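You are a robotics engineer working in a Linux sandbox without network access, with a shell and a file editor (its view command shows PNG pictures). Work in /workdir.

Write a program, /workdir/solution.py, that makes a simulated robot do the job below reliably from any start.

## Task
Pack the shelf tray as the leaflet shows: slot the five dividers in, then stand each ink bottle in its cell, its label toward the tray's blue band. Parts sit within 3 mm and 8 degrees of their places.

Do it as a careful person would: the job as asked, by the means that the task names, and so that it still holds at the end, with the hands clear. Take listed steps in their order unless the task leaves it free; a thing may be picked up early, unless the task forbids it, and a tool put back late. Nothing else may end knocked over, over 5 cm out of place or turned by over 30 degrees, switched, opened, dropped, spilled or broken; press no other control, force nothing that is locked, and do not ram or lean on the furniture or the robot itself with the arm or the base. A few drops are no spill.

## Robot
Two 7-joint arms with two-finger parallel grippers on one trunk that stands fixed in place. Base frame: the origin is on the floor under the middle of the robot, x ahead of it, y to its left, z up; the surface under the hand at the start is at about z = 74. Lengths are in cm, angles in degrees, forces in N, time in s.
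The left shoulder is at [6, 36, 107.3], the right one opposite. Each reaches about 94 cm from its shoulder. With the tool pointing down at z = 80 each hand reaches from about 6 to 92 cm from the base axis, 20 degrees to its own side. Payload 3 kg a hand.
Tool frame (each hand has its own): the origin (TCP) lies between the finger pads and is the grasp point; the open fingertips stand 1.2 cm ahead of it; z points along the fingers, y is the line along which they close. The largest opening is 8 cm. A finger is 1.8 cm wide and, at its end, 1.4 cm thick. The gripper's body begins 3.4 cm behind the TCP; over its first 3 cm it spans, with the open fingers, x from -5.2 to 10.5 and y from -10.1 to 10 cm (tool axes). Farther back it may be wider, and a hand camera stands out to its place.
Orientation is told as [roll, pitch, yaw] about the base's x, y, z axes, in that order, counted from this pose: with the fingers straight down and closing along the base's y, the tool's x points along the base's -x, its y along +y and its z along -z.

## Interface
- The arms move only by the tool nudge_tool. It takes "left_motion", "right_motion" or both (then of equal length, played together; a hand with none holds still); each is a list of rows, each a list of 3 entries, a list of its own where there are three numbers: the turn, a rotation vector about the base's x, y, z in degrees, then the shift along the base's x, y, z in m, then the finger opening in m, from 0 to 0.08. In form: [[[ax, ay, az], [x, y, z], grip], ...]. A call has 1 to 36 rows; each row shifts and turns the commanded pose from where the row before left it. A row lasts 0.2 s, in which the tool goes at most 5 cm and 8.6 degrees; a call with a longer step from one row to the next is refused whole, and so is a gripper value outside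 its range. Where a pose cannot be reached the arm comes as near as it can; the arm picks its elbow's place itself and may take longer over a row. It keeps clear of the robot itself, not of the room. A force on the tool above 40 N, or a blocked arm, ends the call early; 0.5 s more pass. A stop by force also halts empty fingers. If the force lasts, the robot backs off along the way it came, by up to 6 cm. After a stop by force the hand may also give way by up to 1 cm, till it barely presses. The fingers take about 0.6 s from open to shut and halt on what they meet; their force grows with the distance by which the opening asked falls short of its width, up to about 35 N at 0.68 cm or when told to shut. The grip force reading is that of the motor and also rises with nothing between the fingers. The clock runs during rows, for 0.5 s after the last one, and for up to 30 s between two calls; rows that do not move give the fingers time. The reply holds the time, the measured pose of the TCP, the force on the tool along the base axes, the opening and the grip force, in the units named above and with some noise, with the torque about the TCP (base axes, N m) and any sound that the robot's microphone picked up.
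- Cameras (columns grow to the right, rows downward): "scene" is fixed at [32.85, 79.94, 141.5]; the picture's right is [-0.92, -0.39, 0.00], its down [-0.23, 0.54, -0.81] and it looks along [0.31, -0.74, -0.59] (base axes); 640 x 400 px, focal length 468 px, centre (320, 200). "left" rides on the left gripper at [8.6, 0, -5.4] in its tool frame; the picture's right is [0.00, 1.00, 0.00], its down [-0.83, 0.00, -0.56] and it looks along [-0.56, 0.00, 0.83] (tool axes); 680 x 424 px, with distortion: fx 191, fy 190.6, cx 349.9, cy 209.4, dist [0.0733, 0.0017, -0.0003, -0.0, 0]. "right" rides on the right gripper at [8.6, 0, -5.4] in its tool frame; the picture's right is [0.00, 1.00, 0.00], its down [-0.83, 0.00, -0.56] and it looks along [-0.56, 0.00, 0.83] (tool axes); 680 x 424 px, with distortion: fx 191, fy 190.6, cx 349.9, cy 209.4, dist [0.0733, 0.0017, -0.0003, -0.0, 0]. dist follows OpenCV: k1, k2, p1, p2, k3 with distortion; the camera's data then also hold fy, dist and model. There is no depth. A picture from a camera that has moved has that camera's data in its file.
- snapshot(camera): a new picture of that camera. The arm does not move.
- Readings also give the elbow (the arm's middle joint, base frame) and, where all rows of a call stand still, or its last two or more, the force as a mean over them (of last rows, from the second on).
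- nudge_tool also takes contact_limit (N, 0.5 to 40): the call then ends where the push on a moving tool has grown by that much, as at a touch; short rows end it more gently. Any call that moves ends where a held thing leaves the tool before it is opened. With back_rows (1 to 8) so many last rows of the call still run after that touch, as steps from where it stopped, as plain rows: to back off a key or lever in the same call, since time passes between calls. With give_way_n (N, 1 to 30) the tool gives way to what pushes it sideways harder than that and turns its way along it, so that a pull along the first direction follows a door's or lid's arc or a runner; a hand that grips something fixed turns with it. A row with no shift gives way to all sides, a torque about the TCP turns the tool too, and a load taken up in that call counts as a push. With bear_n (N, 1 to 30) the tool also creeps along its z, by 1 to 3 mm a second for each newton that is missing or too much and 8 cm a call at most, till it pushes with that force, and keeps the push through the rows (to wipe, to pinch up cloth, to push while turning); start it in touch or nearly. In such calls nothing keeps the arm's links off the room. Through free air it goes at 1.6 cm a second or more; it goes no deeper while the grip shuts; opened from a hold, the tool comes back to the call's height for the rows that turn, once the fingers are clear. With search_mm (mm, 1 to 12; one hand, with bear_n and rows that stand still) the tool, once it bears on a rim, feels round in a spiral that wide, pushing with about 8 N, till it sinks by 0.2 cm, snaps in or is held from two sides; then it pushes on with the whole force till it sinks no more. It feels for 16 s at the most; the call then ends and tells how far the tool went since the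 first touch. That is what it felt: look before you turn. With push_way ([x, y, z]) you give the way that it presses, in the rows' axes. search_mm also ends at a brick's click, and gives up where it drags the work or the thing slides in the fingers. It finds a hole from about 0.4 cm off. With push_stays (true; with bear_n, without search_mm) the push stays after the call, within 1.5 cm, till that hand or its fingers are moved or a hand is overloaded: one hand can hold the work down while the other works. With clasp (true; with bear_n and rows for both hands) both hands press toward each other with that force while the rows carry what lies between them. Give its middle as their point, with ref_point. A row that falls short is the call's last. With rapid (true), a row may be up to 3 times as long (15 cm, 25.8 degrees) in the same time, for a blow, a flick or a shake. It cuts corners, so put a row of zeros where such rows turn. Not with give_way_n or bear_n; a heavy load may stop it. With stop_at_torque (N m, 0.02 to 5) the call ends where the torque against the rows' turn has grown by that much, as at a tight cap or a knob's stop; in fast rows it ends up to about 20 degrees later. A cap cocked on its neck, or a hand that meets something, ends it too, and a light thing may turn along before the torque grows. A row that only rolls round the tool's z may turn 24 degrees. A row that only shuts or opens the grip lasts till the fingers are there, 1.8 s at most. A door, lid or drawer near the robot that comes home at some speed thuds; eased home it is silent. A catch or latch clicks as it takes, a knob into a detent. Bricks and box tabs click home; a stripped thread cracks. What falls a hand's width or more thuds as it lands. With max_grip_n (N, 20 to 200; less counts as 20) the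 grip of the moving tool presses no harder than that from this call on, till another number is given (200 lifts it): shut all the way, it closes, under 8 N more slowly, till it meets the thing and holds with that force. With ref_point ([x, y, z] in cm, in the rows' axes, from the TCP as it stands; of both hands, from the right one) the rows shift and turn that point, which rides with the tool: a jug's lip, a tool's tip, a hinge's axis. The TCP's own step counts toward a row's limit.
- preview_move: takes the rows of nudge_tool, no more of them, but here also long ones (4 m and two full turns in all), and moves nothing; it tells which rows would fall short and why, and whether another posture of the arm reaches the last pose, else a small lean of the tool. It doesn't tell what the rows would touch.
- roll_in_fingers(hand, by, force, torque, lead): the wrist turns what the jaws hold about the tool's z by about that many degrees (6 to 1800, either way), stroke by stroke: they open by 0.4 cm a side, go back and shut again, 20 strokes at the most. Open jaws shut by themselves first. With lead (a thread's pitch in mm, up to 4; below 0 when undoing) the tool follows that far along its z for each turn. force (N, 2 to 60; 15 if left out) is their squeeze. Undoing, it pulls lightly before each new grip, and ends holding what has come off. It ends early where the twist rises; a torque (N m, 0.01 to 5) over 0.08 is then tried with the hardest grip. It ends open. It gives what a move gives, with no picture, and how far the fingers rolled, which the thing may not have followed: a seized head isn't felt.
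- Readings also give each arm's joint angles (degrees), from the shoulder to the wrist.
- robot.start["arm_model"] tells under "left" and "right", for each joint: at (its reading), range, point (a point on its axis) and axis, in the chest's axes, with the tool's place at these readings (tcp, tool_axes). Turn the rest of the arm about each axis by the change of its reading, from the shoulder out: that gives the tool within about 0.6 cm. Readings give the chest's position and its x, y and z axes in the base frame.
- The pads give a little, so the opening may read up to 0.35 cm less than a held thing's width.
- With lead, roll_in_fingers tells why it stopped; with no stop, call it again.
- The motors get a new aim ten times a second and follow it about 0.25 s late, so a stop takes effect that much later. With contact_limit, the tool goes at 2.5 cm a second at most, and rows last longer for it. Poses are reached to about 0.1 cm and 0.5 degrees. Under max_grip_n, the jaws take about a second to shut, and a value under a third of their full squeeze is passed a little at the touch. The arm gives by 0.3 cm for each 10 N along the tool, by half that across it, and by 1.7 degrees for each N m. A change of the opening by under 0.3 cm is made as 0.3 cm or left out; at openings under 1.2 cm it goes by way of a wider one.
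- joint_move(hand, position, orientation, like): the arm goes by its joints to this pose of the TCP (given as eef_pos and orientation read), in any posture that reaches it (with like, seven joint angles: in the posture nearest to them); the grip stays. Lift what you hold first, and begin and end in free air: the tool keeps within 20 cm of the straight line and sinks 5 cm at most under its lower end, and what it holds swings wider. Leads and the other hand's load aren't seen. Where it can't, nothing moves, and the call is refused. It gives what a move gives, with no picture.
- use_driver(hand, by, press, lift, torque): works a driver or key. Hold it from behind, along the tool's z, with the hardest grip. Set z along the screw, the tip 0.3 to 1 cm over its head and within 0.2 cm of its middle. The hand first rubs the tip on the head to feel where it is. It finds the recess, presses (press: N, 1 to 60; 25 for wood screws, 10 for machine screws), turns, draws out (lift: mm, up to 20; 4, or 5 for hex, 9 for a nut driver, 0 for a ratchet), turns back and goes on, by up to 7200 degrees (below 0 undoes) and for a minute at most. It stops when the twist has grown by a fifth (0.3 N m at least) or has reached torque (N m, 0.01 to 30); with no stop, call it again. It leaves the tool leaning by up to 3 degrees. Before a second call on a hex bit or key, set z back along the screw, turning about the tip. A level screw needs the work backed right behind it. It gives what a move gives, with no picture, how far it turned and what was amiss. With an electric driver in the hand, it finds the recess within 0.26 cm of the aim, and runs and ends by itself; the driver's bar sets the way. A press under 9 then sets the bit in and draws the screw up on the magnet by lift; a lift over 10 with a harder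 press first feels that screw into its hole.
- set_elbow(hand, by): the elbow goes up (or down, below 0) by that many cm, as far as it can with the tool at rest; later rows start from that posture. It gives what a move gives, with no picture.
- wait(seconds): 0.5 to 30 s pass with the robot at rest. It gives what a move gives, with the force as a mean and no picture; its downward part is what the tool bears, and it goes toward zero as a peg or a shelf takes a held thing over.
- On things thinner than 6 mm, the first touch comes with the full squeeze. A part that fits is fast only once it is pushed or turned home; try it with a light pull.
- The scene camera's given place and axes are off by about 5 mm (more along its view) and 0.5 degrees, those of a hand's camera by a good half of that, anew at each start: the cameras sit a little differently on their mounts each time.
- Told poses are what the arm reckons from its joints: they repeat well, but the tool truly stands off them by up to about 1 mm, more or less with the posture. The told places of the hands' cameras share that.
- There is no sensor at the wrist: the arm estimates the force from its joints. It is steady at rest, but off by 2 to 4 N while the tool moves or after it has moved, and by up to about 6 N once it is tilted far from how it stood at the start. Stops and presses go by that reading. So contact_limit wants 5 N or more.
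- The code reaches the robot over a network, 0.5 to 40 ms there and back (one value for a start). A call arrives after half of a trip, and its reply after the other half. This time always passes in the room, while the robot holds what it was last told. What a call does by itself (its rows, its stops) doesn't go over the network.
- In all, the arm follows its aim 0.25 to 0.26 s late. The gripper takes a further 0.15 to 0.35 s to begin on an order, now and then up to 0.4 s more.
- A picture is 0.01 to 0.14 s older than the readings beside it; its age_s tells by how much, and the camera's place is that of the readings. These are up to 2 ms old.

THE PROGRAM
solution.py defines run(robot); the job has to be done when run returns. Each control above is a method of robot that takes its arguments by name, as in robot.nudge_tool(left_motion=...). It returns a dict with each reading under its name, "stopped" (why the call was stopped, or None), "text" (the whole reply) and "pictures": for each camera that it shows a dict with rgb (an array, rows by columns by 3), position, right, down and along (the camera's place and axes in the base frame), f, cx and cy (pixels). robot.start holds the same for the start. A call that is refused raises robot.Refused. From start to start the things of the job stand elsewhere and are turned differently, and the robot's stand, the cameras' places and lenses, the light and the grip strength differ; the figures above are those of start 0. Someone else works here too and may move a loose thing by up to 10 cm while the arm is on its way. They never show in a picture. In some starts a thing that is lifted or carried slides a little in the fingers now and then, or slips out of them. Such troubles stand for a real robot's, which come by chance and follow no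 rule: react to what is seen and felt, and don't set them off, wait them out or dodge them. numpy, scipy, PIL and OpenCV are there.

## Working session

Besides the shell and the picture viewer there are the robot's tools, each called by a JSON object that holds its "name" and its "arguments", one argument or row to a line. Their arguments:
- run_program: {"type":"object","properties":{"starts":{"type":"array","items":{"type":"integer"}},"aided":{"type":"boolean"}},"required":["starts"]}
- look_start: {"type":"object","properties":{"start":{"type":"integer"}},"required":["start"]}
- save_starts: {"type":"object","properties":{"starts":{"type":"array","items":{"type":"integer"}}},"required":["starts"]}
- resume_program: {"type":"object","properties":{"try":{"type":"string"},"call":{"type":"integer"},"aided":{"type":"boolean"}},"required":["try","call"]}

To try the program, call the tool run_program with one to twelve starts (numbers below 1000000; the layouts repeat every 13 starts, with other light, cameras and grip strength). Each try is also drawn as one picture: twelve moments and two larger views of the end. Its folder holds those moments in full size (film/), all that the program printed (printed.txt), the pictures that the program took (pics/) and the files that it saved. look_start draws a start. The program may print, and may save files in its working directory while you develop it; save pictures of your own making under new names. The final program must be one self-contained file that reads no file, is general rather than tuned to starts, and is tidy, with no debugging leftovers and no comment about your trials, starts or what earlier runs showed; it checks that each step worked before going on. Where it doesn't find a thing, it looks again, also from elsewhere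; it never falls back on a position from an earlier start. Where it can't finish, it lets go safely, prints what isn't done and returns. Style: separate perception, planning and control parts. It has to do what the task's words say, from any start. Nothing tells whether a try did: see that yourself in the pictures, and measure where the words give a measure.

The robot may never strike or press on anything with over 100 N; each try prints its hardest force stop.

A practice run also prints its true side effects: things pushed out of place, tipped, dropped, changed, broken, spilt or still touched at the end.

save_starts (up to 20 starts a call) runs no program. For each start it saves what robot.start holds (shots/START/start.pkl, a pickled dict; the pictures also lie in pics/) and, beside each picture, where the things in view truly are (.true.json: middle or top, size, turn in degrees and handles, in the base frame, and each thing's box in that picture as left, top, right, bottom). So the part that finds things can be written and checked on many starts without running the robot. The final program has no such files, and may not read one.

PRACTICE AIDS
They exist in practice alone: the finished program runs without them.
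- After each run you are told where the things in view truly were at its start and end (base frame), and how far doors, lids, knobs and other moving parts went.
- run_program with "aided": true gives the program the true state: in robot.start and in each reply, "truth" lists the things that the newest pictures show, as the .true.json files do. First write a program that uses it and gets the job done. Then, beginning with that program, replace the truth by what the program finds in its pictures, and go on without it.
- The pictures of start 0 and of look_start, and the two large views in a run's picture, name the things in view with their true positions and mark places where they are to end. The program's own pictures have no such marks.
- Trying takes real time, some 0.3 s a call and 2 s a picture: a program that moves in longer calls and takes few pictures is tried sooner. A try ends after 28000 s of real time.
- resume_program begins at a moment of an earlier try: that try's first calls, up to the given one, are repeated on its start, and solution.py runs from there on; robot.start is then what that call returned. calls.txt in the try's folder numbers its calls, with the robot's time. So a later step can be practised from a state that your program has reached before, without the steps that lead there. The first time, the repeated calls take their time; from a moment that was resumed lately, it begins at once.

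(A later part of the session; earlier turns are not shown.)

```bash
cd /workdir; cat src/6_plan.py src/7_control.py
```

```text
# ======================================================================================
# Planning: reach, clearance and paths
# ======================================================================================

HOVER = 8.0


def strain(hand, poses):
    """How far the arm must stretch for tool poses, and how far its last joint is from mid-range."""
    way = SHOULDER[hand] - poses[..., :3, 3] + WRIST_BEHIND * poses[..., :3, 2]
    x, y, z = np.moveaxis((way[..., None] * poses[..., :3, :3]).sum(-2), -1, 0)
    reach = np.hypot(np.hypot(x, y) - WRIST_ASIDE, z)
    return reach, np.abs(wrap(np.degrees(np.arctan2(y, x)) - TWIST_MIDDLE[hand]))


def reaches(hand, poses, spare=0.0):
    reach, twist = strain(hand, poses)
    return ((reach < FULL_REACH - spare) & (reach > LEAST_REACH) & (twist < FULL_TWIST - 4 * spare)
            & (SIDE[hand] * poses[..., 1, 3] > spare - CROSS_REACH))


def effort(hand, poses):
    """A cost that grows toward the ends of the arm's ranges."""
    reach, twist = strain(hand, poses)
    return 0.2 * np.maximum(reach - 66, 0) + (twist / 130) ** 4


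def natural_posture(hand, pose):
    """Joint angles near those with which the arm reaches a pose with its elbow up."""
    way = pose[:2, 3] - SHOULDER[hand][:2]
    heading = -SIDE[hand] * np.degrees(np.arctan2(way[1], way[0]))
    return [heading, 20.0, 0.0, 110.0, 0.0, 50.0, wrap(heading + SIDE[hand] * yaw_of(pose) + 45) - 45]


def hand_points(opening):
    """Points on the fingers, the gripper's body, its camera and the wrist, in the tool's frame."""
    fingers = [Block(frame(0, side * (opening / 2 + 0.7), 0.1), (0.9, 0.7, 1.1)).surface(0.5) for side in (-1, 1)]
    links = [Block(frame(0, side * (opening / 2 + 1.6), -2.8), (1.0, 1.0, 0.6)).surface(1.0) for side in (-1, 1)]
    return np.vstack(fingers + links + [Block(frame(-0.95, 0, -6.7), (4.25, 10.1, 3.3)).surface(1.7),
                                        Block(frame(5.5, 0, -7.5), (2.3, 2.1, 1.5)).surface(2.2),
                                        Block(CAMERA_MOUNT @ frame(z=-1.25), (2.1, 2.1, 1.25)).surface(1.1),
                                        Block(frame(z=-18.5), (5.5, 5.5, 8.5), 5.5).surface(3.7)])


def clearance(points, blocks):
    """The least distance of the points from the table and the blocks, as far as it is under 5 cm."""
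    least = min(5.0, points[:, 2].min() - TABLE_Z)
    low, high = points.min(0), points.max(0)
    for block in blocks:
        extent = np.abs(block.pose[:3, :3]) @ block.half + least
        if (np.abs(np.clip(block.pose[:3, 3], low, high) - block.pose[:3, 3]) < extent).all():
            least = min(least, block.distance(points).min())
    return least


class Relief:
    """For each spot of the table, how high a point has to be to pass over everything with a margin."""
    STEP = 0.5
    X, Y = np.arange(10, 120, STEP), np.arange(-85, 85, STEP)

    def __init__(self, blocks, floor, aside, above):
        top = np.full((len(self.X), len(self.Y)), TABLE_Z + floor - above, np.float32)
        for block in blocks:
            thick = Block(block.pose, np.maximum(block.half, self.STEP / 2))
            extent = np.abs(block.pose[:2, :3]) @ thick.half
            rows, columns = (np.abs(axis - middle) <= half for axis, middle, half in zip((self.X, self.Y), block.pose[:2, 3], extent))
            spots = grid(self.X[rows], self.Y[columns], [TABLE_Z])
            height = TABLE_Z + 100 * (1 - thick.entry(spots + [0, 0, 100], spots))
            top[np.ix_(rows, columns)] = np.maximum(top[np.ix_(rows, columns)], height.reshape(rows.sum(), columns.sum()))
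        size = 2 * round(aside / self.STEP) + 1
        self.top = cv2.dilate(top, cv2.getStructuringElement(cv2.MORPH_ELLIPSE, (size, size))) + above

    def at(self, x, y):
        return self.top[tuple(np.clip(np.rint((value - axis[0]) / self.STEP).astype(int), 0, len(axis) - 1)
                              for value, axis in ((x, self.X), (y, self.Y)))]


def undersides(points):
    """Of the points over each small square, the lowest."""
    points = points[np.argsort(points[:, 2])]
    return points[np.unique(np.rint(points[:, :2] / 1.2) @ [1, 1000], return_index=True)[1]]


def turnings(start, end, shares):
    """Ways to turn from one orientation to another: either way round the upright, early to late or in mid-way."""
    whole = Rotation.from_matrix(end[:3, :3] @ start[:3, :3].T).as_quat()
    yaw = wrap(2 * np.degrees(np.arctan2(whole[2], whole[3])))
    swing = turn_of(frame(yaw=-yaw) @ end @ inverse(start))
    for angle in (yaw, yaw - 360 * np.sign(yaw)):
        for share in (shares, ramp(shares, 0.25, 0.75)):
            yield turn(np.outer(share, [0, 0, angle])) @ turn(np.outer(share, swing)) @ start[:3, :3], share * np.hypot(angle, np.linalg.norm(swing))


def route(hand, start, end, points, relief, slope, height_cost):
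    """A curved path between two tool poses that is no higher than it must be, with its cost; None if there is none.

    It may rise straight up from the start and sink straight down to the end."""
    s = np.linspace(0, 1, 41)
    blend = np.stack([(1 - s) ** 3, 3 * s * (1 - s) ** 2, 3 * s ** 2 * (1 - s), s ** 3], 1)
    bends = np.random.default_rng(0).normal(size=(240, 2, 2)) * np.linspace(0, 24, 240)[:, None, None]
    controls = np.linspace(start[:2, 3], end[:2, 3], 4) + np.pad(bends, ((0, 0), (1, 1), (0, 0)))
    places = blend @ controls
    run = np.pad(np.linalg.norm(np.diff(places, axis=1), axis=2).cumsum(1), ((0, 0), (1, 0)))
    best = None
    for rotations, turned in turnings(start, end, s):
        if best is not None and 0.1 * turned[-1] > best[1]:
            continue
        need = np.empty(run.shape)
        for k, rotation in enumerate(rotations):
            low = undersides(points @ rotation.T)
            need[:, k] = (relief.at(places[:, k, :1] + low[:, 0], places[:, k, 1:] + low[:, 1]) - low[:, 2]).max(1)
        lowest = np.array([(points @ rotation[2]).min() for rotation in rotations])
        need[:, [0, -1]] = np.maximum(need[:, [0, -1]], [start[2, 3], end[2, 3]])
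        way = run + 0.1 * turned
        heights = (need[:, None] - slope * np.maximum(np.abs(way[:, None] - way[..., None]) - 1.5, 0)).max(2)
        poses = np.tile(np.eye(4), (*run.shape, 1, 1))
        poses[..., :3, :3], poses[..., :2, 3], poses[..., 2, 3] = rotations, places, heights
        reach, twist = strain(hand, poses)
        limit = max(FULL_REACH, *reach[0, [0, -1]]) + 0.1, max(FULL_TWIST, *twist[0, [0, -1]]) + 1
        fine = ((reach < limit[0]) & (reach > LEAST_REACH) & (twist < limit[1]) & (heights < TABLE_Z + 45)
                & (places[..., 0] > 30) & (np.abs(places[..., 1]) < 62)).all(1)
        over = np.maximum(heights + lowest - TABLE_Z - 1.5, 0)
        cost = (np.diff(way, axis=1) * (1 + height_cost * over[:, 1:])).sum(1) + np.abs(np.diff(heights, axis=1)).sum(1)
        k = np.where(fine, cost, np.inf).argmin()
        if fine[k] and (best is None or cost[k] < best[1]):
            best = poses[k], cost[k]
    return best


def legs(start, path, end):
    """A route as legs: a straight rise or descent of some length is a leg of its own."""
    rise, descent = int(path[0, 2, 3] - start[2, 3] > 0.5), int(path[-1, 2, 3] - end[2, 3] > 0.5)
    return [path[:1]] * rise + [path if descent else [*path[:-1], end]] + [end] * descent


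def paced(poses, step, swing=8.0):
    """The path through the poses in steps of at most step cm and swing degrees, gentle at both ends."""
    poses = np.asarray(poses)
    rotations = Rotation.from_matrix(poses[:, :3, :3])
    spans = np.maximum(np.linalg.norm(np.diff(poses[:, :3, 3], axis=0), axis=1) / step,
                       np.degrees((rotations[1:] * rotations[:-1].inv()).magnitude()) / swing)
    times = np.concatenate([[0], np.cumsum(spans + 1e-6)])
    shares = np.ones(int(np.ceil(times[-1])) + 1)
    shares[[0, -1]] = 0.5
    at = np.minimum(np.cumsum(shares) / shares.sum() * times[-1], times[-1])
    places = np.stack([np.interp(at, times, poses[:, k, 3]) for k in range(3)], 1)
    return [rigid(place, rotation) for place, rotation in zip(places, Slerp(times, rotations)(at).as_matrix())]


# ======================================================================================
# Planning: grasps, moves and viewpoints
# ======================================================================================

@dataclass
class Move:
    """One pick and place: the tool's pose in the part's frame, and where the part is to go."""
    hand: str
    grasp: np.ndarray
    start: np.ndarray
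    goal: np.ndarray
    cost: float


def openings(part):
    """How wide the fingers are before they take a part and after they let it go."""
    return (5.0, 3.6) if part.is_bottle else (3.0, 2.0)


def grasps(part):
    """Tool poses in a part's frame, and what each costs."""
    options = []
    if part.is_bottle:
        for tilt in (0, 10, -10, 20, -20, 30, -30, 40, -40, 50, -50, 60, -60, 70, -70):
            tip = 1.2 * np.cos(np.radians(tilt)) + 0.9 * abs(np.sin(np.radians(tilt)))
            options += [(tool_frame([0, 0, SHOULDER_HEIGHT + tip + 0.35], yaw, tilt),
                         0.07 * abs(tilt) + 0.3 * (yaw % 90 != 0)) for yaw in range(0, 360, 15)]
    else:
        for tilt in (0, 10, -10, 20, -20, 30, -30, 40, -40, 50, -50):
            options += [(tool_frame([along, 0, DIVIDER_HEIGHT], yaw, tilt), 0.08 * abs(tilt) + 0.1 * abs(along)
                         + 0.05 * along * np.cos(np.radians(yaw)))
                        for along in ((0, -5, 5) if part.kind == "long" else (-2.2, 2.2)) for yaw in (0, 180)]
    return np.array([grasp for grasp, _ in options]), np.array([cost for _, cost in options])


def best_move(part, starts, goals, blocks, hand_costs, ceiling=np.inf):
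    """The cheapest way to take a part from one of the starts to one of the goals in one hand, or None."""
    poses, costs = grasps(part)
    hands = [hand_points(opening) for opening in openings(part)]
    ends = [np.array([pose @ poses for pose in side]) for side in (starts, goals)]

    @functools.cache
    def room(side, index, grasp):
        return clearance(apply(ends[side][index, grasp], hands[side]), blocks)

    options = []
    for hand, hand_cost in hand_costs.items():
        first, last = (np.where(reaches(hand, end) & (end[..., 2, 2] < -0.25) & (np.abs(end[..., 2, 1]) < 0.25),
                                effort(hand, end), np.inf) for end in ends)
        total = first[:, None] + last + costs + hand_cost
        options += [(total[i, j, k], hand, i, j, k) for i, j, k in np.argwhere(total < ceiling)]
    best = None
    for cost, hand, i, j, k in sorted(options):
        if cost < ceiling and room(0, i, k) > 0.25 and room(1, j, k) > 0.25:
            cost += sum(1.5 * max(0.0, 1 - value) for value in (room(0, i, k), room(1, j, k)))
            if cost < ceiling:
                best, ceiling = Move(hand, poses[k], starts[i], goals[j], cost), cost
    return best


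def free_spots(blocks, near, count, least):
    """Places on the open table in easy reach of both hands, roomy ones near a point first."""
    spots = grid(np.arange(42, 76, 2.0), np.arange(-40, 31, 2.0), [TABLE_Z + 0.3])
    room = np.min([block.distance(spots) for block in blocks], axis=0)
    rank = np.minimum(room, 12) - 0.08 * np.linalg.norm(spots[:, :2] - near[:2], axis=1) - 0.06 * np.abs(spots[:, 1])
    chosen = []
    for k in np.argsort(-rank):
        if room[k] > least and len(chosen) < count and all(np.linalg.norm(spots[k] - other) > 7 for other in chosen):
            chosen.append(spots[k])
    return [frame(x, y, TABLE_Z) for x, y, _ in chosen]


def stands(blocks, near, count=3, least=4.5):
    return [spot @ frame(yaw=yaw) for spot in free_spots(blocks, near, count, least) for yaw in range(0, 360, 45)]


def staging_move(part, goals, blocks, hand_costs, ceiling=np.inf):
    """The cheapest move that stands a bottle on a free spot, from where one more takes it to a goal."""
    best = None
    spots = stands(blocks, part.pose[:3, 3])
    if best_move(part, [part.pose], spots, blocks, hand_costs) is None:
        return None
    if goals and best_move(part, spots, goals, blocks, hand_costs) is None:
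        return None
    for stand in spots:
        move = best_move(part, [part.pose], [stand], blocks, hand_costs, ceiling)
        if move is None:
            continue
        move.cost += np.dot(gap(part.pose, stand), (0.04, 0.003))
        if goals:
            onward = best_move(part, [stand], goals, blocks, {hand: 0.5 * (hand != move.hand) for hand in HANDS},
                               ceiling - move.cost)
            move.cost += onward.cost if onward else np.inf
        if move.cost < ceiling:
            best, ceiling = move, move.cost
    return best


def viewpoints(hand, target, distances, blocks, floor):
    """Tool poses, clear of everything and in reach, whose camera looks at a point from these distances."""
    points = hand_points(5.0)
    poses = []
    for yaw, tilt, below, distance in grid(np.arange(0, 360, 20), (-20, 0, 20), (0, 25), distances):
        pose = tool_frame([0, 0, 0], yaw, tilt)
        pose[:3, 3] = target - apply(pose @ CAMERA_MOUNT, turn([below, 0, 0]) @ [0, 0, distance])
        if reaches(hand, pose, 1) and pose[0, 3] > 34 and abs(pose[1, 3]) < 58:
            placed = apply(pose, points)
            if placed[:, 2].min() > TABLE_Z + floor and clearance(placed, blocks) > 3:
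                poses.append(pose)
    return poses


def within_reach(divider):
    """Whether a hand can put a divider in this pose with the tool upright."""
    tools = divider @ np.array([tool_frame([0, 0, DIVIDER_HEIGHT], yaw) for yaw in (0, 180)])
    return any(reaches(hand, tools, 1).any() for hand in HANDS)


def tray_shift(world, hand_costs, suits):
    """The smallest slide of the tray, held by a wall, to a pose that suits; None if there is none or no need."""
    y, tray = TRAY_HALF[1] - CARD / 2, world.tray
    if suits(tray):
        return None
    walls = [(along, side * y, yaw) for along in COLUMNS_X for side in (-1, 1) for yaw in (0, 180)]
    holds = [tool_frame([u, v, TRAY_HEIGHT], yaw) for u, v, yaw in walls]
    packed = [other for other in world.parts if other.place is not None]
    around = [block for other in world.parts if other.is_loose for block in other.blocks()]
    around += world.fixed + rack_blocks(world.rack)
    outline = Block(frame(z=2.5), (*TRAY_HALF + 0.6, 1.5)).surface(1.0)
    least = min(0.9, clearance(apply(tray, outline), around))
    shifts = [shift for shift in grid(np.arange(-4, 4.1), np.arange(-4, 4.1), np.arange(-20, 21, 5)) if np.hypot(*shift[:2]) <= 4.2]
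    for shift in sorted(shifts, key=lambda shift: np.linalg.norm(shift / [1, 1, 5])):
        goal = shifted(tray, shift)
        if not suits(goal):
            continue
        if any(clearance(apply(shifted(tray, share * shift), outline), around) < least for share in (0.5, 1)):
            continue
        moves = [Move(hand, hold, tray, goal, cost + effort(hand, tray @ hold) + 0.1 * abs(hold[0, 3]))
                 for hand, cost in hand_costs.items() for hold in holds if reaches(hand, np.array([tray, goal]) @ hold, 1).all()]
        for move in sorted(moves, key=lambda move: move.cost):
            inside = [block for other in packed for block in other.blocks()]
            if (clearance(apply(tray @ move.grasp, hand_points(2.0)), around + inside) > 0.5
                    and clearance(apply(goal @ move.grasp, hand_points(2.0)), around) > 0.5):
                return move
    return None


# ======================================================================================
# Control
# ======================================================================================

class Setback(Exception):
    """A step did not work; the job looks again and plans anew."""


class Slipped(Setback):
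    """What the hand held has left it."""


class Stopped(Setback):
    """The arm met a force that it didn't expect."""


class FellShort(Setback):
    """The arm could not follow a path from the posture that it was in."""


class NoPath(Setback):
    """No path was found, and nothing has moved."""


class Arm:
    """One arm with its gripper and camera. It keeps the commanded pose, on which each row builds."""

    def __init__(self, robot, hand):
        self.robot, self.hand, self.mount = robot, hand, Mount()
        self.part = self.hold = None
        self._read(robot.start)
        self.aim, self.grip = self.pose, self.opening

    def _read(self, reply):
        rotation = Rotation.from_euler("xyz", reply[f"{self.hand}_orientation"], degrees=True).as_matrix()
        self.pose = rigid(reply[f"{self.hand}_eef_pos"], rotation @ TOOL_DOWN)
        self.opening, self.joints = reply[f"{self.hand}_opening"], reply[f"{self.hand}_joint angles"]
        if self.part:
            self.part.pose = self.pose @ self.hold.pose

    def _rows(self, poses):
        rows = []
        for pose in poses:
            rows.append([turn_of(pose @ inverse(self.aim)).tolist(), ((pose - self.aim)[:3, 3] / 100).tolist(),
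                         float(np.clip(self.grip, 0, 8) / 100)])
            self.aim = pose
        return rows

    def follow(self, poses, touch=None):
        """Goes through the poses, one a row. With touch (N) it stops at a contact, and tells whether it did."""
        options = {"contact_limit": touch} if touch else {}
        for first in range(0, len(poses), 36):
            before = self.aim
            try:
                reply = self.robot.nudge_tool(**{f"{self.hand}_motion": self._rows(poses[first:first + 36])}, **options)
            except self.robot.Refused as refusal:
                self.aim = before
                raise Setback(f"a move was refused: {refusal}") from refusal
            self._read(reply)
            shift, angle = gap(self.aim, self.pose)
            stopped = reply["stopped"]
            self.aim = self.pose if stopped or shift > 0.25 or angle > 1 else between(self.aim, self.pose, 0.25)
            if self.part and self.grip == 0 and ("left the tool" in (stopped or "") or self.opening < 0.1):
                raise Slipped(f"the {self.part.name} slipped out of the fingers")
            if stopped and touch:
                return True
            if stopped:
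                raise Stopped(f"the {self.hand} arm was {stopped}")
            if shift > 1.0 or angle > 5:
                raise FellShort(f"the {self.hand} arm fell short")
        return False

    def glide(self, *legs, step=3.0, touch=None):
        """Goes along each leg, a pose or a list of poses, and comes to rest at the end of each."""
        poses, last = [], self.aim
        for leg in legs:
            path = [last, *np.reshape(leg, (-1, 4, 4))]
            if any(max(gap(last, pose)) > 0.02 for pose in path):
                poses += paced(path, step) + [path[-1]]
            last = path[-1]
        return self.follow(poses, touch)

    def set_fingers(self, opening):
        """Opens or shuts the fingers. Their first touch on a thin thing can stop them, so they get a second go."""
        self.grip = opening
        try:
            self.follow([self.aim])
        except Stopped:
            self.follow([self.aim])

    def raise_elbow(self):
        """Brings the elbow back up if it has wandered to one side, as it does over many moves."""
        if abs(self.joints[2]) > 25:
            try:
                self._read(self.robot.set_elbow(hand=self.hand, by=20))
            except self.robot.Refused as refusal:
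                print(f"The {self.hand} elbow stays where it is: {refusal}")

    def swing_to(self, pose):
        """Goes to a pose by the joints, into the natural posture."""
        angles = Rotation.from_matrix(pose[:3, :3] @ TOOL_DOWN).as_euler("xyz", degrees=True)
        try:
            self._read(self.robot.joint_move(hand=self.hand, position=pose[:3, 3].tolist(), orientation=angles.tolist(),
                                             like=[float(angle) for angle in natural_posture(self.hand, pose)]))
        except self.robot.Refused as refusal:
            raise Setback(f"the {self.hand} arm found no way: {refusal}") from refusal
        self.aim = self.pose

    def picture(self):
        return View(self.robot.snapshot(camera=self.hand)["pictures"][self.hand], self.mount, self.opening)
```

```bash
cd /workdir; cat src/8_job.py
```

```text
# ======================================================================================
# The job: moving about and looking
# ======================================================================================

PARKED = {hand: tool_frame([60, 55 * SIDE[hand], 101], 0) for hand in HANDS}
HOME = {hand: tool_frame([60, 22 * SIDE[hand], 106], 0) for hand in HANDS}
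SURVEY = {"left": [tool_frame([47, 16, 98], -15, -10), tool_frame([75, 8, 98], -45), tool_frame([70, 36, 97], 0)],
          "right": [tool_frame([45, -28, 98], 0, -10), tool_frame([70, -46, 98], 40), tool_frame([75, -20, 98], -10),
                    tool_frame([58, 2, 98], -40)]}


class GiveUp(Exception):
    """There is no way to do a step."""


class Scout:
    """Moves the empty hands about, one at a time, and finds out where things are."""

    def __init__(self, robot):
        self.robot = robot
        self.arms = {hand: Arm(robot, hand) for hand in HANDS}
        self.arm = self.arms["left"]
        self.world = World()

    def other(self, arm):
        return self.arms["right" if arm.hand == "left" else "left"]

    def obstacles(self, arm, *but):
        """Everything that an arm has to keep clear of, the other hand included."""
        other = Block(frame(*self.other(arm).pose[:2, 3], TABLE_Z + 30), (12, 12, 30), 6)
        return self.world.blocks(*but, solid_tray=True) + [other]

    def hand_costs(self):
        return {hand: 0.6 * (hand != self.arm.hand) for hand in HANDS}

    def use(self, hand):
        """Makes a hand the working one, after parking the other."""
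        arm = self.arms[hand]
        if gap(self.other(arm).pose, PARKED[self.other(arm).hand])[0] > 2:
            self.fly(self.other(arm), PARKED[self.other(arm).hand])
        self.arm = arm
        return arm

    def fly(self, arm, pose, floor=BOTTLE_HEIGHT + 2):
        """Takes an empty hand to a pose, above the bottles all the way; by way of a fresh posture if need be."""
        relief = Relief(self.obstacles(arm), floor, 2.5, 2.0)
        for afresh in (False, True) if abs(arm.joints[2]) < 80 else (True,):
            if afresh:
                with contextlib.suppress(FellShort):
                    arm.glide(raised(arm.aim, max(0.0, HOME[arm.hand][2, 3] - arm.aim[2, 3])))
                arm.swing_to(HOME[arm.hand])
            found = route(arm.hand, arm.aim, pose, hand_points(arm.grip), relief, 0.35, 0.0)
            if found:
                with contextlib.suppress(FellShort):
                    arm.glide(*legs(arm.aim, found[0], pose), step=4.7)
                    arm.raise_elbow()
                    return
        raise Setback(f"there is no way for the {arm.hand} hand")

    def look(self):
        """A picture from the working hand, with the world brought up to date from it."""
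        view = self.arm.picture()
        self.world.track_tray(view)
        self.world.track_bottles(view)
        return view

    def go_to_see(self, target, distances, merit, floor=BOTTLE_HEIGHT + 2, least=-np.inf):
        """Takes a camera to where it looks at a point and merit(eye) is high; tells whether there is such a place."""
        options = []
        for hand, arm in self.arms.items():
            for pose in viewpoints(hand, target, distances, self.world.blocks(), floor):
                travel = np.dot(gap(arm.pose, pose), (0.002, 0.0004)) + 0.15 * (arm is not self.arm)
                gain = merit(apply(pose, CAMERA_MOUNT[:3, 3]))
                if gain > least:
                    options.append((gain - travel - 0.05 * effort(hand, pose), hand, pose))
        if options:
            _, hand, pose = max(options, key=lambda option: option[0])
            self.fly(self.use(hand), pose, floor)
        return bool(options)

    def views_round(self, target, count, distances=(20, 26), floor=BOTTLE_HEIGHT + 2):
        """Pictures of a point from as different sides as there are, one after another."""
        ways = []

        def merit(eye):
            way = (eye - target) / np.linalg.norm(eye - target)
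            return min([np.linalg.norm(way - other) for other in ways], default=1.0) - 2 * abs(way[2] - 0.85)

        for _ in range(count):
            if not self.go_to_see(target, distances, merit, floor):
                return
            view = self.look()
            ways.append((view.eye - target) / np.linalg.norm(view.eye - target))
            yield view

    def sweep(self):
        """Pictures of the whole table."""
        views = []
        for hand in sorted(HANDS, key=lambda hand: hand != self.arm.hand):
            for pose in SURVEY[hand]:
                self.fly(self.use(hand), pose, floor=20)
                views.append(self.arm.picture())
        return views

    def tray_views(self, hand, tray):
        """Three close pictures of the tray, with the hand turned between them."""
        way = np.append(tray[:2, 3] - SHOULDER[hand][:2], 0)
        views = []
        for yaw in (-85, 0, 85):
            pose = tool_frame(tray[:3, 3] + [0, 0, 14.5], np.degrees(np.arctan2(way[1], way[0])) + yaw)
            while strain(hand, pose)[0] > FULL_REACH - 1 or clearance(apply(pose, hand_points(8)), self.world.fixed) < 3:
                pose[:3, 3] -= way / np.linalg.norm(way)
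            self.fly(self.use(hand), pose)
            views.append(self.arm.picture())
        return views

    def survey(self):
        """Finds the tray, sets the cameras right by it, and finds everything else."""
        world = self.world
        views = [View(self.robot.start["pictures"][hand], arm.mount, arm.opening) for hand, arm in self.arms.items()]
        self.fly(self.arms["right"], PARKED["right"], floor=20)
        for _ in range(4):
            views += self.sweep()
            if self.find_tray(views):
                break
            views = []
        else:
            raise GiveUp("the tray was not found")
        world.fixed = leaflet_blocks(views, world.tray)
        self.find_rack(views)
        for view in views:
            world.track_bottles(view)
        for part in world.parts:
            part.faces = np.zeros(4)
            for view in views if part.is_bottle else ():
                if bottle_filling(view, part.kind, part.pose, world.screens(part))[1] > 0.6:
                    world.weigh_label(part, view)
        self.find_band(views)

    def find_tray(self, views):
        """Finds the tray but for a half turn, and each camera's mount. Adds its pictures to the views."""
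        guesses = tray_guesses(views)
        for guess in guesses:
            self.world.fixed = leaflet_blocks(views, guess)
            tray = self.calibrate_at(self.arm.hand, guess, views)
            if tray is not None:
                tray = self.calibrate_at(self.other(self.arm).hand, tray, views)
                if tray is not None:
                    self.world.move_tray(tray)
                return tray is not None
        return False

    def calibrate_at(self, hand, guess, views):
        """Sets a hand's camera right by the tray, and returns the tray's pose; None if it isn't near the guess."""
        close = self.tray_views(hand, guess)
        fit = calibrate(close, fit_tray(close, [guess, *tray_guesses(close)]).pose, rim_strips())
        if fit.share < 0.4 or not all(fit_strips([view], fit.pose, rim_strips(), (), (0.3,)).share > 0.3 for view in close):
            self.arm.mount.error = np.eye(4)
            return None
        views += close
        return fit.pose

    def find_rack(self, views):
        world = self.world
        brown = table_map(views, RACK_THICKNESS, brownness)
        for guess in rack_guesses(brown):
            close = []
            for view in self.views_round(guess[:3, 3] + [0, 0, 4], 3, (17, 20)):
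                close.append(view)
                fit = fit_rack(close, guess)
                if fit.share > 0.65 and fit.count >= 9:
                    world.rack = fit.pose
                    world.fixed += carton_blocks(brown, fit.pose)
                    world.parts += [Part("short" if k else "long", fit.pose @ slot) for k, slot in enumerate(RACK_SLOTS)]
                    return
        raise GiveUp("the dividers were not found")

    def find_band(self, views):
        """Turns the tray's frame so that the blue band is on its -y wall."""
        world = self.world
        screens = [block for part in world.parts for block in part.blocks()]
        likely = -1 if sum(band_evidence(view, world.tray, screens) for view in views) > 0 else 1
        evidence = 0.0
        for side in (likely, -likely, likely, -likely):
            if abs(evidence) > 0.3:
                break
            self.go_to_see(world.tray[:3, 3], (22, 27), lambda eye: side * apply(inverse(world.tray), eye)[1] / 20)
            view = self.look()
            if self.refind_tray():
                evidence += band_evidence(view, world.tray, screens)
        if abs(evidence) < 0.15:
            raise GiveUp("the tray's blue band was not found")
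        world.move_tray(world.tray @ frame(yaw=180 * (evidence < 0)))

    def refind_tray(self, pictures=None):
        """Looks in one picture after another for the tray, if it has moved; tells whether its place is known."""
        world, views = self.world, []
        if not world.tray_missing:
            return True
        for view in pictures or self.views_round(world.tray[:3, 3], 4, (26, 30), floor=13):
            views.append(view)
            if not world.tray_missing:
                break
            turns = [pose @ frame(yaw=180 * np.round((yaw_of(world.tray) - yaw_of(pose)) / 180))
                     for pose in tray_guesses(views)]
            fit = fit_tray(views, [world.tray, *turns])
            if fit.share > 0.5 and fit.count >= 8:
                world.move_tray(fit.pose)
                break
        return not world.tray_missing

    def look_everywhere(self):
        views = self.sweep()
        for view in views:
            self.world.track_bottles(view)
        return views

    def read_label(self, part):
        """Looks at a bottle from further sides until it is known where its label is."""
        world = self.world

        def merit(eye):
            gain = 0.0
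            for k in np.flatnonzero(part.faces > -0.3):
                face = part.pose @ frame(yaw=90 * k)
                middle = apply(face, [[0, -BOTTLE_HALF, 3.3]])
                slant = -face[:3, 1] @ (eye - middle[0]) / np.linalg.norm(eye - middle)
                gain += ramp(slant, 0.2, 0.55) * all(block.entry(eye, middle)[0] >= 1 for block in world.screens(part))
            return gain * all(np.linalg.norm(eye - other) > 5 for other in part.eyes)

        while not part.is_labelled and len(part.eyes) < 4:
            if not self.go_to_see(apply(part.pose, [0, 0, 4]), (18, 24), merit, least=0.2):
                return
            eye = self.look().eye
            part.eyes.append(eye)
            if part.missing:
                raise Setback(f"the {part.name} is not where it was")

    def search_round(self, part, spot):
        """Looks for a missing bottle from three sides of a spot. Returns further spots that seem worth a look."""
        views = []
        for view in self.views_round(spot, 3, (22, 26), floor=13):
            if not part.missing:
                return []
            views.append(view)
        clues = self.world.clues(part, views)
        return [] if not views or self.world.find_fallen(part, clues) else list(stray_places(clues, 1))

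    def locate_bottle(self, part):
        """Looks for a bottle round the place where it was last, then all over the table."""
        for spot in self.search_round(part, np.append(part.pose[:2, 3], TABLE_Z + 3)):
            self.search_round(part, spot)
        if part.missing:
            for spot in stray_places(self.world.clues(part, self.look_everywhere()), 2):
                if part.missing:
                    self.search_round(part, spot)

    def locate_divider(self, part):
        """Looks for a divider round the place where it was last."""
        for view in self.views_round(part.pose[:3, 3] + [0, 0, 3], 3, (17, 20)):
            if self.world.refit(part, view):
                return

    def locate(self, part):
        (self.locate_bottle if part.is_bottle else self.locate_divider)(part)
        if part.missing:
            part.failures += 1
            raise Setback(f"the {part.name} was not found")
```

```bash
cd /workdir; cat src/9_pack.py; cat dev/tail.py dev/drop.py
```

```text
# ======================================================================================
# The job: picking and placing
# ======================================================================================

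DIVIDER_PLACES = [("long", frame(z=TRAY_FLOOR))] + [("short", frame(x, 0, TRAY_FLOOR, 90)) for x in SLOTS_X]
BOTTLE_PLACES = [(colour, frame(x, y, TRAY_FLOOR)) for y in ROWS_Y for colour, x in zip(COLOURS, COLUMNS_X)]
HEADROOM = 1.8      # under a carried part: more than it can slide down in the fingers
OVER_RIM = TRAY_HEIGHT - TRAY_FLOOR + HEADROOM
STEPS_PER_PLACE = 8
MOST_FAILURES = 4
MOST_SETBACKS = 30


class Handler(Scout):
    """Picks parts up and puts them down, and checks each of these steps."""

    def take(self, part, move):
        """Closes the fingers on a part, after a look from above it, and checks that they hold it."""
        arm, world = self.use(move.hand), self.world
        arm.grip = openings(part)[0]
        part.failures += 1
        self.fly(arm, raised(move.start @ move.grasp, HOVER))
        there = world.refit(part, self.look())
        part.missing = not there
        shift, angle = gap(part.pose, move.start)
        if not there or shift > 0.8 or angle > 7:
            raise Setback(f"the {part.name} is not where it was")
        grasp, part.missing = part.pose @ move.grasp, True
        arm.glide([raised(grasp, 5), raised(grasp, 2.4)])
        if arm.glide(grasp, step=0.5, touch=10):
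            raise Setback(f"the hand met something on its way to the {part.name}")
        arm.set_fingers(0)
        view, before = arm.picture(), part.pose
        if part.is_bottle:
            if abs(arm.opening - 2 * CAP_RADIUS + 0.1) > 0.3 or not world.refit(part, view):
                raise Setback(f"the fingers did not get the {part.name}")
            part.pose = part.pose @ frame(yaw=0.6 * np.clip(turn_of(inverse(part.pose) @ before)[2], -3, 3))
            arm.hold = BottleHold(view, part.kind, part.pose, part.is_labelled)
        else:
            if not 0.1 < arm.opening < 2 * CARD:
                raise Setback(f"the fingers did not get the {part.name}")
            arm.hold = DividerHold(view, part.kind, view.tool @ inverse(move.grasp))
        arm.part = part
        part.held, part.place, part.missing, part.failures = True, None, False, 0

    def carry(self, goal, side=None):
        """Carries the held part to a pose, no higher than need be; by way of a pose beside it if that is lower."""
        arm = self.arm
        load = np.vstack([block.surface(1.0) for block in arm.part.blocks(arm.hold.pose)])
        points = np.vstack([hand_points(arm.opening), load])
        blocks = self.obstacles(arm, arm.part)
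        relief = Relief(blocks, HEADROOM, 1.5, HEADROOM)
        ways = [[goal]]
        if side is not None:
            sweep = np.array([between(side, goal, share) for share in np.linspace(0, 1, 7)]) @ inverse(arm.hold.pose)
            if reaches(arm.hand, sweep).all() and all(clearance(apply(pose, points), blocks) > 0.3 for pose in sweep):
                ways.append([side, goal])
        options = []
        for way in ways:
            tools = [pose @ inverse(arm.hold.pose) for pose in way]
            found = route(arm.hand, arm.aim, tools[0], points, relief, 1.2, 0.5)
            if found:
                cost = found[1] + 3 * (found[0][-1, 2, 3] - tools[0][2, 3]) + 8 * (len(way) - 1)
                options.append((cost, legs(arm.aim, found[0], tools[0]) + tools[1:]))
        if not options:
            raise NoPath(f"there is no path for the {arm.part.name}")
        arm.glide(*min(options, key=lambda option: option[0])[1])

    def check_hold(self):
        """Looks whether the held part has slid in the fingers; if it seems so, once more from a little higher."""
        arm = self.arm
        before, view = arm.hold.pose, self.look()
        shown = arm.hold.measure([view])
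        shift, angle = gap(before, arm.hold.pose)
        if not shown or shift > 0.15 or angle > 1.5:
            arm.hold.pose = before
            arm.glide(raised(arm.aim, 1.5))
            arm.hold.measure([view, self.look()])

    def line_up(self, goal, height):
        """Brings the held part, as it now sits in the fingers, straight above its goal."""
        arm = self.arm
        tool = goal @ inverse(arm.hold.pose)
        room = clearance(apply(tool, hand_points(arm.opening)), self.world.blocks(arm.part))
        if not reaches(arm.hand, tool, -0.7) or room < -0.1:
            raise Setback(f"the {arm.part.name} has slid too far in the fingers")
        above = raised(tool, height)
        arm.glide(raised(above, max(0.0, arm.aim[2, 3] - above[2, 3])), above, step=1.5)

    def lower(self, goal):
        """Lowers the held part gently, a little harder once it is well in. Returns how far short it stopped."""
        arm = self.arm
        tool = goal @ inverse(arm.hold.pose)
        if arm.glide(tool, step=0.5, touch=8) and 0.2 < arm.pose[2, 3] - tool[2, 3] < 2.8:
            arm.glide(tool, step=0.5, touch=14)
        return arm.pose[2, 3] - tool[2, 3]

    def let_go(self):
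        """Opens the fingers and lifts the hand away; from a divider also a little aside, for a look at it."""
        arm = self.arm
        part, arm.part, arm.hold = arm.part, None, None
        if part:
            part.held = False
        arm.set_fingers(openings(part)[1] if part else max(arm.grip, arm.opening + 1.5))
        up = raised(arm.aim, HOVER)
        asides = [up @ frame(y=side) for side in (3.5, -3.5) if part and not part.is_bottle]
        arm.glide([raised(arm.aim, 5), next((pose for pose in asides if reaches(arm.hand, pose)), up)])

    def pack(self, place):
        """Puts the held part into its place in the tray."""
        world, arm, part = self.world, self.arm, self.arm.part
        over = raised(world.tray @ place, OVER_RIM)
        self.carry(over, over @ frame(y=7.0 * np.sign(place[1, 3])) if part.is_bottle else None)
        for offset in ((0, 0), (0, 0), (0.2, 0.2), (-0.2, -0.2), (0.2, -0.2), (-0.2, 0.2)):
            self.check_hold()
            if world.tray_missing:
                raise Setback("the tray is not where it was")
            goal = world.tray @ place @ frame(*offset)
            self.line_up(goal, OVER_RIM)
            try:
                if self.lower(goal) < (HEADROOM if part.is_bottle else 0.6):
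                    break
            except Slipped as slip:
                print(f"Setback: {slip} just over its place.")
                break
            arm.glide(raised(arm.aim, max(0.0, over[2, 3] - part.pose[2, 3])), step=1.5)
        else:
            raise Setback(f"the {part.name} did not go in")
        part.place, part.pose = place, world.tray @ place
        self.let_go()
        if world.sits(part, self.look()) <= 0:
            self.inspect([part])

    def stand(self, goal):
        """Sets the held part down outside the tray."""
        part = self.arm.part
        height = HEADROOM + (0 if part.is_bottle else RAIL_HEIGHT - RACK_THICKNESS)
        self.carry(raised(goal, height))
        self.check_hold()
        self.line_up(goal, height)
        if self.lower(goal) > (HEADROOM if part.is_bottle else 0.8):
            raise Setback(f"the {part.name} could not be set down")
        part.pose, part.eyes = goal, []
        self.let_go()
        part.missing = not self.world.refit(part, self.look())

    def set_aside(self):
        """Puts what the hand holds where it is safe: a bottle on the open table, a divider in the rack."""
        world, arm, part = self.world, self.arm, self.arm.part
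        blocks = world.blocks(part)
        if part.is_bottle:
            goals = stands(blocks, part.pose[:3, 3], 8, 7.0)
        else:
            slots = [world.rack @ slot for k, slot in enumerate(RACK_SLOTS) if (k == 0) == (part.kind == "long")]
            goals = [slot @ frame(yaw=yaw) for slot in slots for yaw in (0, 180) if all(
                other is part or gap(other.pose, slot)[0] > 2 for other in world.parts)]
        if world.tray_missing:
            arm.glide(raised(arm.aim, max(0.0, TABLE_Z + BOTTLE_HEIGHT + HEADROOM - part.pose[2, 3])))
            self.refind_tray([arm.picture()])
        for goal in sorted(goals, key=lambda goal: np.dot(gap(goal, part.pose), (1, 0.1))):
            tool = goal @ inverse(arm.hold.pose)
            if reaches(arm.hand, tool) and clearance(apply(tool, hand_points(openings(part)[1])), blocks) > 0.5:
                with contextlib.suppress(NoPath):
                    return self.stand(goal)
        raise Setback(f"there is no place to put the {part.name} down")

    def inspect(self, parts):
        """Looks from further sides until each of some packed parts has been seen in its place or found amiss."""
        world = self.world
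        votes = dict.fromkeys(parts, 0)
        middle = np.mean([part.pose[:3, 3] for part in parts], axis=0) + [0, 0, 4]
        for view in self.views_round(middle, 3, (20, 24), floor=13):
            for part in parts:
                votes[part] += world.sits(part, view)
            if min(votes.values()) > 0 and not world.tray_missing:
                return
        if world.tray_missing:
            raise Setback("the tray is not where it was")
        for part in parts:
            if votes[part] < 0:
                part.place, part.missing = None, True
                print(f"The {part.name} does not sit in its place.")

    def slide_tray(self, move):
        """Takes the tray by a wall and slides it a little over the table."""
        arm, world = self.use(move.hand), self.world
        arm.grip = 2.0
        self.fly(arm, raised(move.start @ move.grasp, HOVER))
        self.look()
        if world.tray_missing or gap(world.tray, move.start)[0] > 0.8:
            raise Setback("the tray is not where it was")
        arm.glide(raised(world.tray @ move.grasp, 2))
        if arm.glide(world.tray @ move.grasp, step=0.5, touch=10):
            raise Setback("the hand met something on its way to the tray")
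        arm.set_fingers(0)
        grasp = inverse(world.tray) @ arm.aim
        arm.glide(raised(move.goal @ grasp, 0.05), step=0.5, touch=15)
        slid = arm.pose @ inverse(grasp)
        world.move_tray(frame(*slid[:2, 3], TABLE_Z, yaw_of(slid)))
        self.let_go()
        self.look()


class Packer(Handler):
    """Fills the tray's places in the leaflet's order, and gets over setbacks."""

    def __init__(self, robot):
        super().__init__(robot)
        self.setbacks = 0

    def choose(self, kind, place):
        """The part to go into a place, its move, and the pose in the tray that the move ends in, if it does."""
        world = self.world
        places = [place] if kind in COLOURS else [place, place @ frame(yaw=180)]
        goals = [world.tray @ pose for pose in places]
        options = []
        for part in world.at_hand(kind):
            blocks, doubt = world.blocks(part), 2.0 * part.failures
            known = part.is_labelled or not part.is_bottle
            move = best_move(part, [part.pose], goals, blocks, self.hand_costs()) if known else None
            if move:
                options.append((move.cost + doubt, part, move, inverse(world.tray) @ move.goal))
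            if part.is_bottle and (move is None or move.cost > 6):
                move = staging_move(part, goals if known else [], blocks, self.hand_costs())
                if move:
                    options.append((move.cost + doubt + (3 if known else 8), part, move, None))
        return min(options, key=lambda option: option[0])[1:] if options else None

    def move_away(self, bottles):
        """Stands the first of some bottles that can be moved on a free spot; tells whether there was one."""
        for part in bottles:
            move = staging_move(part, [], self.world.blocks(part), self.hand_costs())
            if move:
                self.take(part, move)
                self.stand(move.goal)
                return True
        return False

    def neighbours(self, poses, but):
        """The bottles that stand next to some poses, loose and near ones first."""
        def distance(part):
            return min(gap(part.pose, pose)[0] for pose in poses)

        near = [part for part in self.world.parts if part.is_bottle and part not in but and not part.missing
                and distance(part) < 13]
        return sorted(near, key=lambda part: distance(part) + 6 * (not part.is_loose))

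    def make_room(self, kind, place):
        """Moves the tray or a bottle that stands in the way of filling a place."""
        world, parts = self.world, self.world.at_hand(kind)
        move = None if kind in COLOURS else tray_shift(world, self.hand_costs(), lambda tray: within_reach(tray @ place))
        if move:
            self.slide_tray(move)
        elif not self.move_away(self.neighbours([world.tray @ place] + [part.pose for part in parts], parts)):
            raise GiveUp(f"no {kind} part can be brought to its place")

    def pick_up_fallen(self, part):
        """Stands a fallen bottle on the table, after making room for the fingers if there is none."""
        world = self.world
        if self.move_away([part]):
            return
        part.failures += 1
        cap = apply(part.pose, [0, 0, BOTTLE_HEIGHT - 0.5])
        move = part.pose[2, 3] < TABLE_Z + 2.6 and tray_shift(
            world, self.hand_costs(), lambda tray: tray_blocks(tray, True)[0].distance(cap) > 4.5)
        if move:
            self.slide_tray(move)
        elif not self.move_away(self.neighbours([frame(*cap)], [part])):
            raise Setback(f"the fingers can't get at the {part.name}")

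    def advance(self, kind, place):
        """Takes one step toward filling a place."""
        world = self.world
        if not self.refind_tray():
            raise Setback("the tray was not found again")
        for part in world.parts:
            if part.is_loose and part.failures < MOST_FAILURES:
                if part.missing:
                    self.locate(part)
                if part.is_bottle and not world.on_open_table(part.pose):
                    return self.pick_up_fallen(part)
        if not world.at_hand(kind):
            self.look_everywhere()
            if not world.at_hand(kind):
                raise GiveUp(f"no {kind} part is in sight")
        for part in world.at_hand(kind):
            if part.is_bottle:
                self.read_label(part)
        choice = self.choose(kind, place)
        if choice is None:
            return self.make_room(kind, place)
        part, move, ending = choice
        self.take(part, move)
        return self.stand(move.goal) if ending is None else self.pack(ending)

    def empty_hand(self, slipped):
        """Leaves the working hand empty and clear of the things on the table."""
        arm = self.arm
        for _ in range(3):
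            if arm.part and not slipped:
                try:
                    self.set_aside()
                except Setback as setback:
                    print(f"Setback: {setback}.")
                    slipped = isinstance(setback, Slipped)
        if arm.part:
            if not slipped:
                with contextlib.suppress(Setback):
                    arm.glide(raised(arm.aim, TABLE_Z - arm.part.pose[2, 3]), step=0.5, touch=8)
            arm.part.put(frame(*arm.part.pose[:2, 3], TABLE_Z))
            arm.part.missing = True
        if arm.part or arm.pose[2, 3] < TABLE_Z + BOTTLE_HEIGHT + 3:
            self.let_go()

    def attempt(self, step, *arguments):
        """Runs a step. After a setback it frees the hand, lets things come to rest and looks again."""
        try:
            step(*arguments)
        except Setback as setback:
            print(f"Setback: {setback}.")
            self.setbacks += 1
            with contextlib.suppress(Setback):
                self.empty_hand(isinstance(setback, Slipped))
            self.robot.wait(seconds=1.5)
            self.look()

    def fill(self, kind, place):
        try:
            for _ in range(STEPS_PER_PLACE):
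                if not self.world.packed_at(place) and self.setbacks < MOST_SETBACKS:
                    self.attempt(self.advance, kind, place)
        except GiveUp as reason:
            print(f"Going on without one place: {reason}.")

    def fill_all(self, places):
        """Fills places, looks the result over and mends what is amiss; tells whether all are filled."""
        for _ in range(3):
            for kind, place in places:
                self.fill(kind, place)
            parts = [part for part in (self.world.packed_at(place) for _, place in places) if part]
            if parts:
                self.attempt(self.inspect, parts)
            if all(self.world.packed_at(place) for _, place in places):
                return True
        return False

    def work(self):
        self.survey()
        if self.fill_all(DIVIDER_PLACES):
            self.fill_all(BOTTLE_PLACES)

    def finish(self):
        for hand in sorted(HANDS, key=lambda hand: hand != self.arm.hand):
            with contextlib.suppress(Setback):
                self.fly(self.arms[hand], PARKED[hand], floor=13)
        left = [f"the {kind} {'bottle' if kind in COLOURS else 'divider'} at {place[:2, 3].tolist()} in the tray"
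                for kind, place in DIVIDER_PLACES + BOTTLE_PLACES if not self.world.packed_at(place)]
        print("Not done: " + "; ".join(left) if left else "The tray is packed.")


def run(robot):
    packer = Packer(robot)
    try:
        packer.work()
    except (GiveUp, Setback) as reason:
        print(f"Stopping: {reason}.")
    packer.finish()


# ---------------------------------------------------------------- development only
import pickle, time, traceback
_run = run
LOG = []
CUR = {}
def _stack(): return '>'.join(f.name for f in traceback.extract_stack()[:-2] if f.name not in ('work', 'fill_all', 'fill', 'attempt', 'advance', 'go_to_see', 'views_round') and any(f.name in vars(c) for c in (Packer, Handler, Scout)))
def _state():
    p = CUR.get('p')
    if p is None: return None
    w = p.world
    return dict(tray=w.tray, rack=w.rack, fixed=[(b.pose, b.half) for b in w.fixed], tray_missing=w.tray_missing, parts=[dict(copy.deepcopy(vars(x))) for x in w.parts],
                mounts={h: a.mount.error.copy() for h, a in p.arms.items()}, hand=p.arm.hand, hold=None if p.arm.hold is None else p.arm.hold.pose)
class Proxy:
    def __init__(s, r): s.r = r; s.start = r.start; s.Refused = r.Refused; s.n = 0; s.clock = 0; s.truth = {}
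    def __getattr__(s, name):
        def call(**kw):
            st = _stack()
            if s.n >= MAX_CALLS or CUR['p'].setbacks > MAX_SETBACKS: raise RuntimeError('dev cutoff')
            if HOOK: kw = HOOK(s, name, kw, st) or kw
            r = getattr(s.r, name)(**kw); s.n += 1
            e = dict(kind=name, tag=st, n=s.n, truth=r.get('truth'), state=_state())
            if name == 'snapshot':
                h = kw['camera']; p = dict(r['pictures'][h]); p['png'] = cv2.imencode('.png', p.pop('rgb'))[1]
                e.update(kind='snap', hand=h, pic=p, opening=CUR['p'].arms[h].opening, pose=CUR['p'].arms[h].pose)
                print(f"{s.n:4d} {s.clock:6.1f} snap {h[0]} {st}")
            else:
                e.update(rep={k: v for k, v in r.items() if k not in ('pictures', 'truth')}, args=kw); s.clock = r.get('clock', s.clock)
                for h in HANDS:
                    if h + '_motion' in kw or kw.get('hand') == h:
                        print(f"{s.n:4d} {s.clock:6.1f} {name[:5]} {h[0]} {st} n{len(kw.get(h + '_motion', []))} p{r[h + '_eef_pos']} o{r[h + '_orientation']} F{r[h + '_wrist_force']} g{r[h + '_opening']} j{[round(q) for q in r[h + '_joint angles'][:3]]} {(r['stopped'] or '')[:70]}")
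            LOG.append(e)
            return r
        return call
HOOK = None
MAX_CALLS, MAX_SETBACKS = 480, 6
_init = Packer.__init__
def _i(self, robot): CUR['p'] = self; _init(self, robot)
Packer.__init__ = _i
def run(robot):
    t0 = time.process_time()
    for h in HANDS:
        if h not in robot.start.get('pictures', {}): continue
        p = dict(robot.start['pictures'][h]); p['png'] = cv2.imencode('.png', p.pop('rgb'))[1]
        LOG.append(dict(kind='snap', tag='start', n=0, hand=h, pic=p, opening=8, truth=robot.start.get('truth'), state=None, pose=None))
    try: _run(Proxy(robot))
    except Exception: print('CRASH', traceback.format_exc())
    finally:
        LOG.append(dict(kind='end', tag='end', n=-1, truth=None, state=_state()))
        pickle.dump(LOG, open('log.pkl', 'wb'))
    print('cpu %.0f' % (time.process_time() - t0)); print(' ' * 3000)


# ---------------------------------------------------------------- development only: collect dropped dividers
import random
def HOOK(proxy, name, kw, stack):
    if name == 'nudge_tool' and stack.endswith('carry') and CUR.get('drop') is not None:
        key = [k for k in kw if k.endswith('_motion')][0]
        rows = kw[key]; k = int(CUR['drop'] * len(rows)); CUR['drop'] = None
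        print('DROP at row', k, 'of', len(rows))
        CUR['dropped'] = True
        rows = [[r[0], r[1], 0.016 if i >= k else r[2]] for i, r in enumerate(rows[:k + 4])]
        return dict(kw, **{key: rows})
def work(self):
    self.survey()
    w = self.world
    rng = random.Random(int(abs(self.robot.start['pictures']['left']['cx']) * 1e4) + int(w.tray[0, 3] * 100))
    for kind, place in DIVIDER_PLACES:
        choice = self.choose(kind, place)
        if choice is None or choice[2] is None: continue
        part, move, ending = choice
        try:
            self.take(part, move)
            CUR['drop'] = rng.uniform(0.0, 0.92) if (kind == 'short' or rng.random() < 0.55) else None
            CUR['dropped'] = False
            if CUR['drop'] is None:
                self.pack(ending); continue
            self.carry(raised(w.tray @ ending, OVER_RIM))
        except Setback as s:
            print('Setback', s)
        arm = self.arm
        if not arm.part: continue
        arm.aim = arm.pose
        spot = np.append(part.pose[:2, 3], TABLE_Z + 2)
        self.let_go(); part.missing = True
        r = self.robot.wait(seconds=1.0)
        ts = self.robot.snapshot(camera=arm.hand)['truth']
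        known = [p.pose[:3, 3] + [0, 0, 1.8] for p in w.parts if not p.is_bottle and p is not part] + CUR.setdefault('gone', [])
        ts = [t for t in ts if t['name'] == kind + ' divider' and all(np.linalg.norm(k - t['centre']) > 0.7 for k in known)]
        if ts:
            spot[:2] = ts[0]['centre'][:2]; CUR['gone'].append(np.array(ts[0]['centre']))
            print('FELL', ts[0], 'rack', apply(inverse(w.rack), ts[0]['centre']).round(1), 'tray', apply(inverse(w.tray), ts[0]['centre']).round(1))
        else: print('FELL unseen')
        for v in self.views_round(spot, 4, (18, 22), floor=11): pass
        w.parts.remove(part)
        if ts: w.fixed.append(Block(frame(*ts[0]['centre'], ts[0]['yaw']), (divider_half(kind), 1.8, (ts[0]['foot_top_z'][1] - ts[0]['foot_top_z'][0]) / 2)))
Packer.work = work
```

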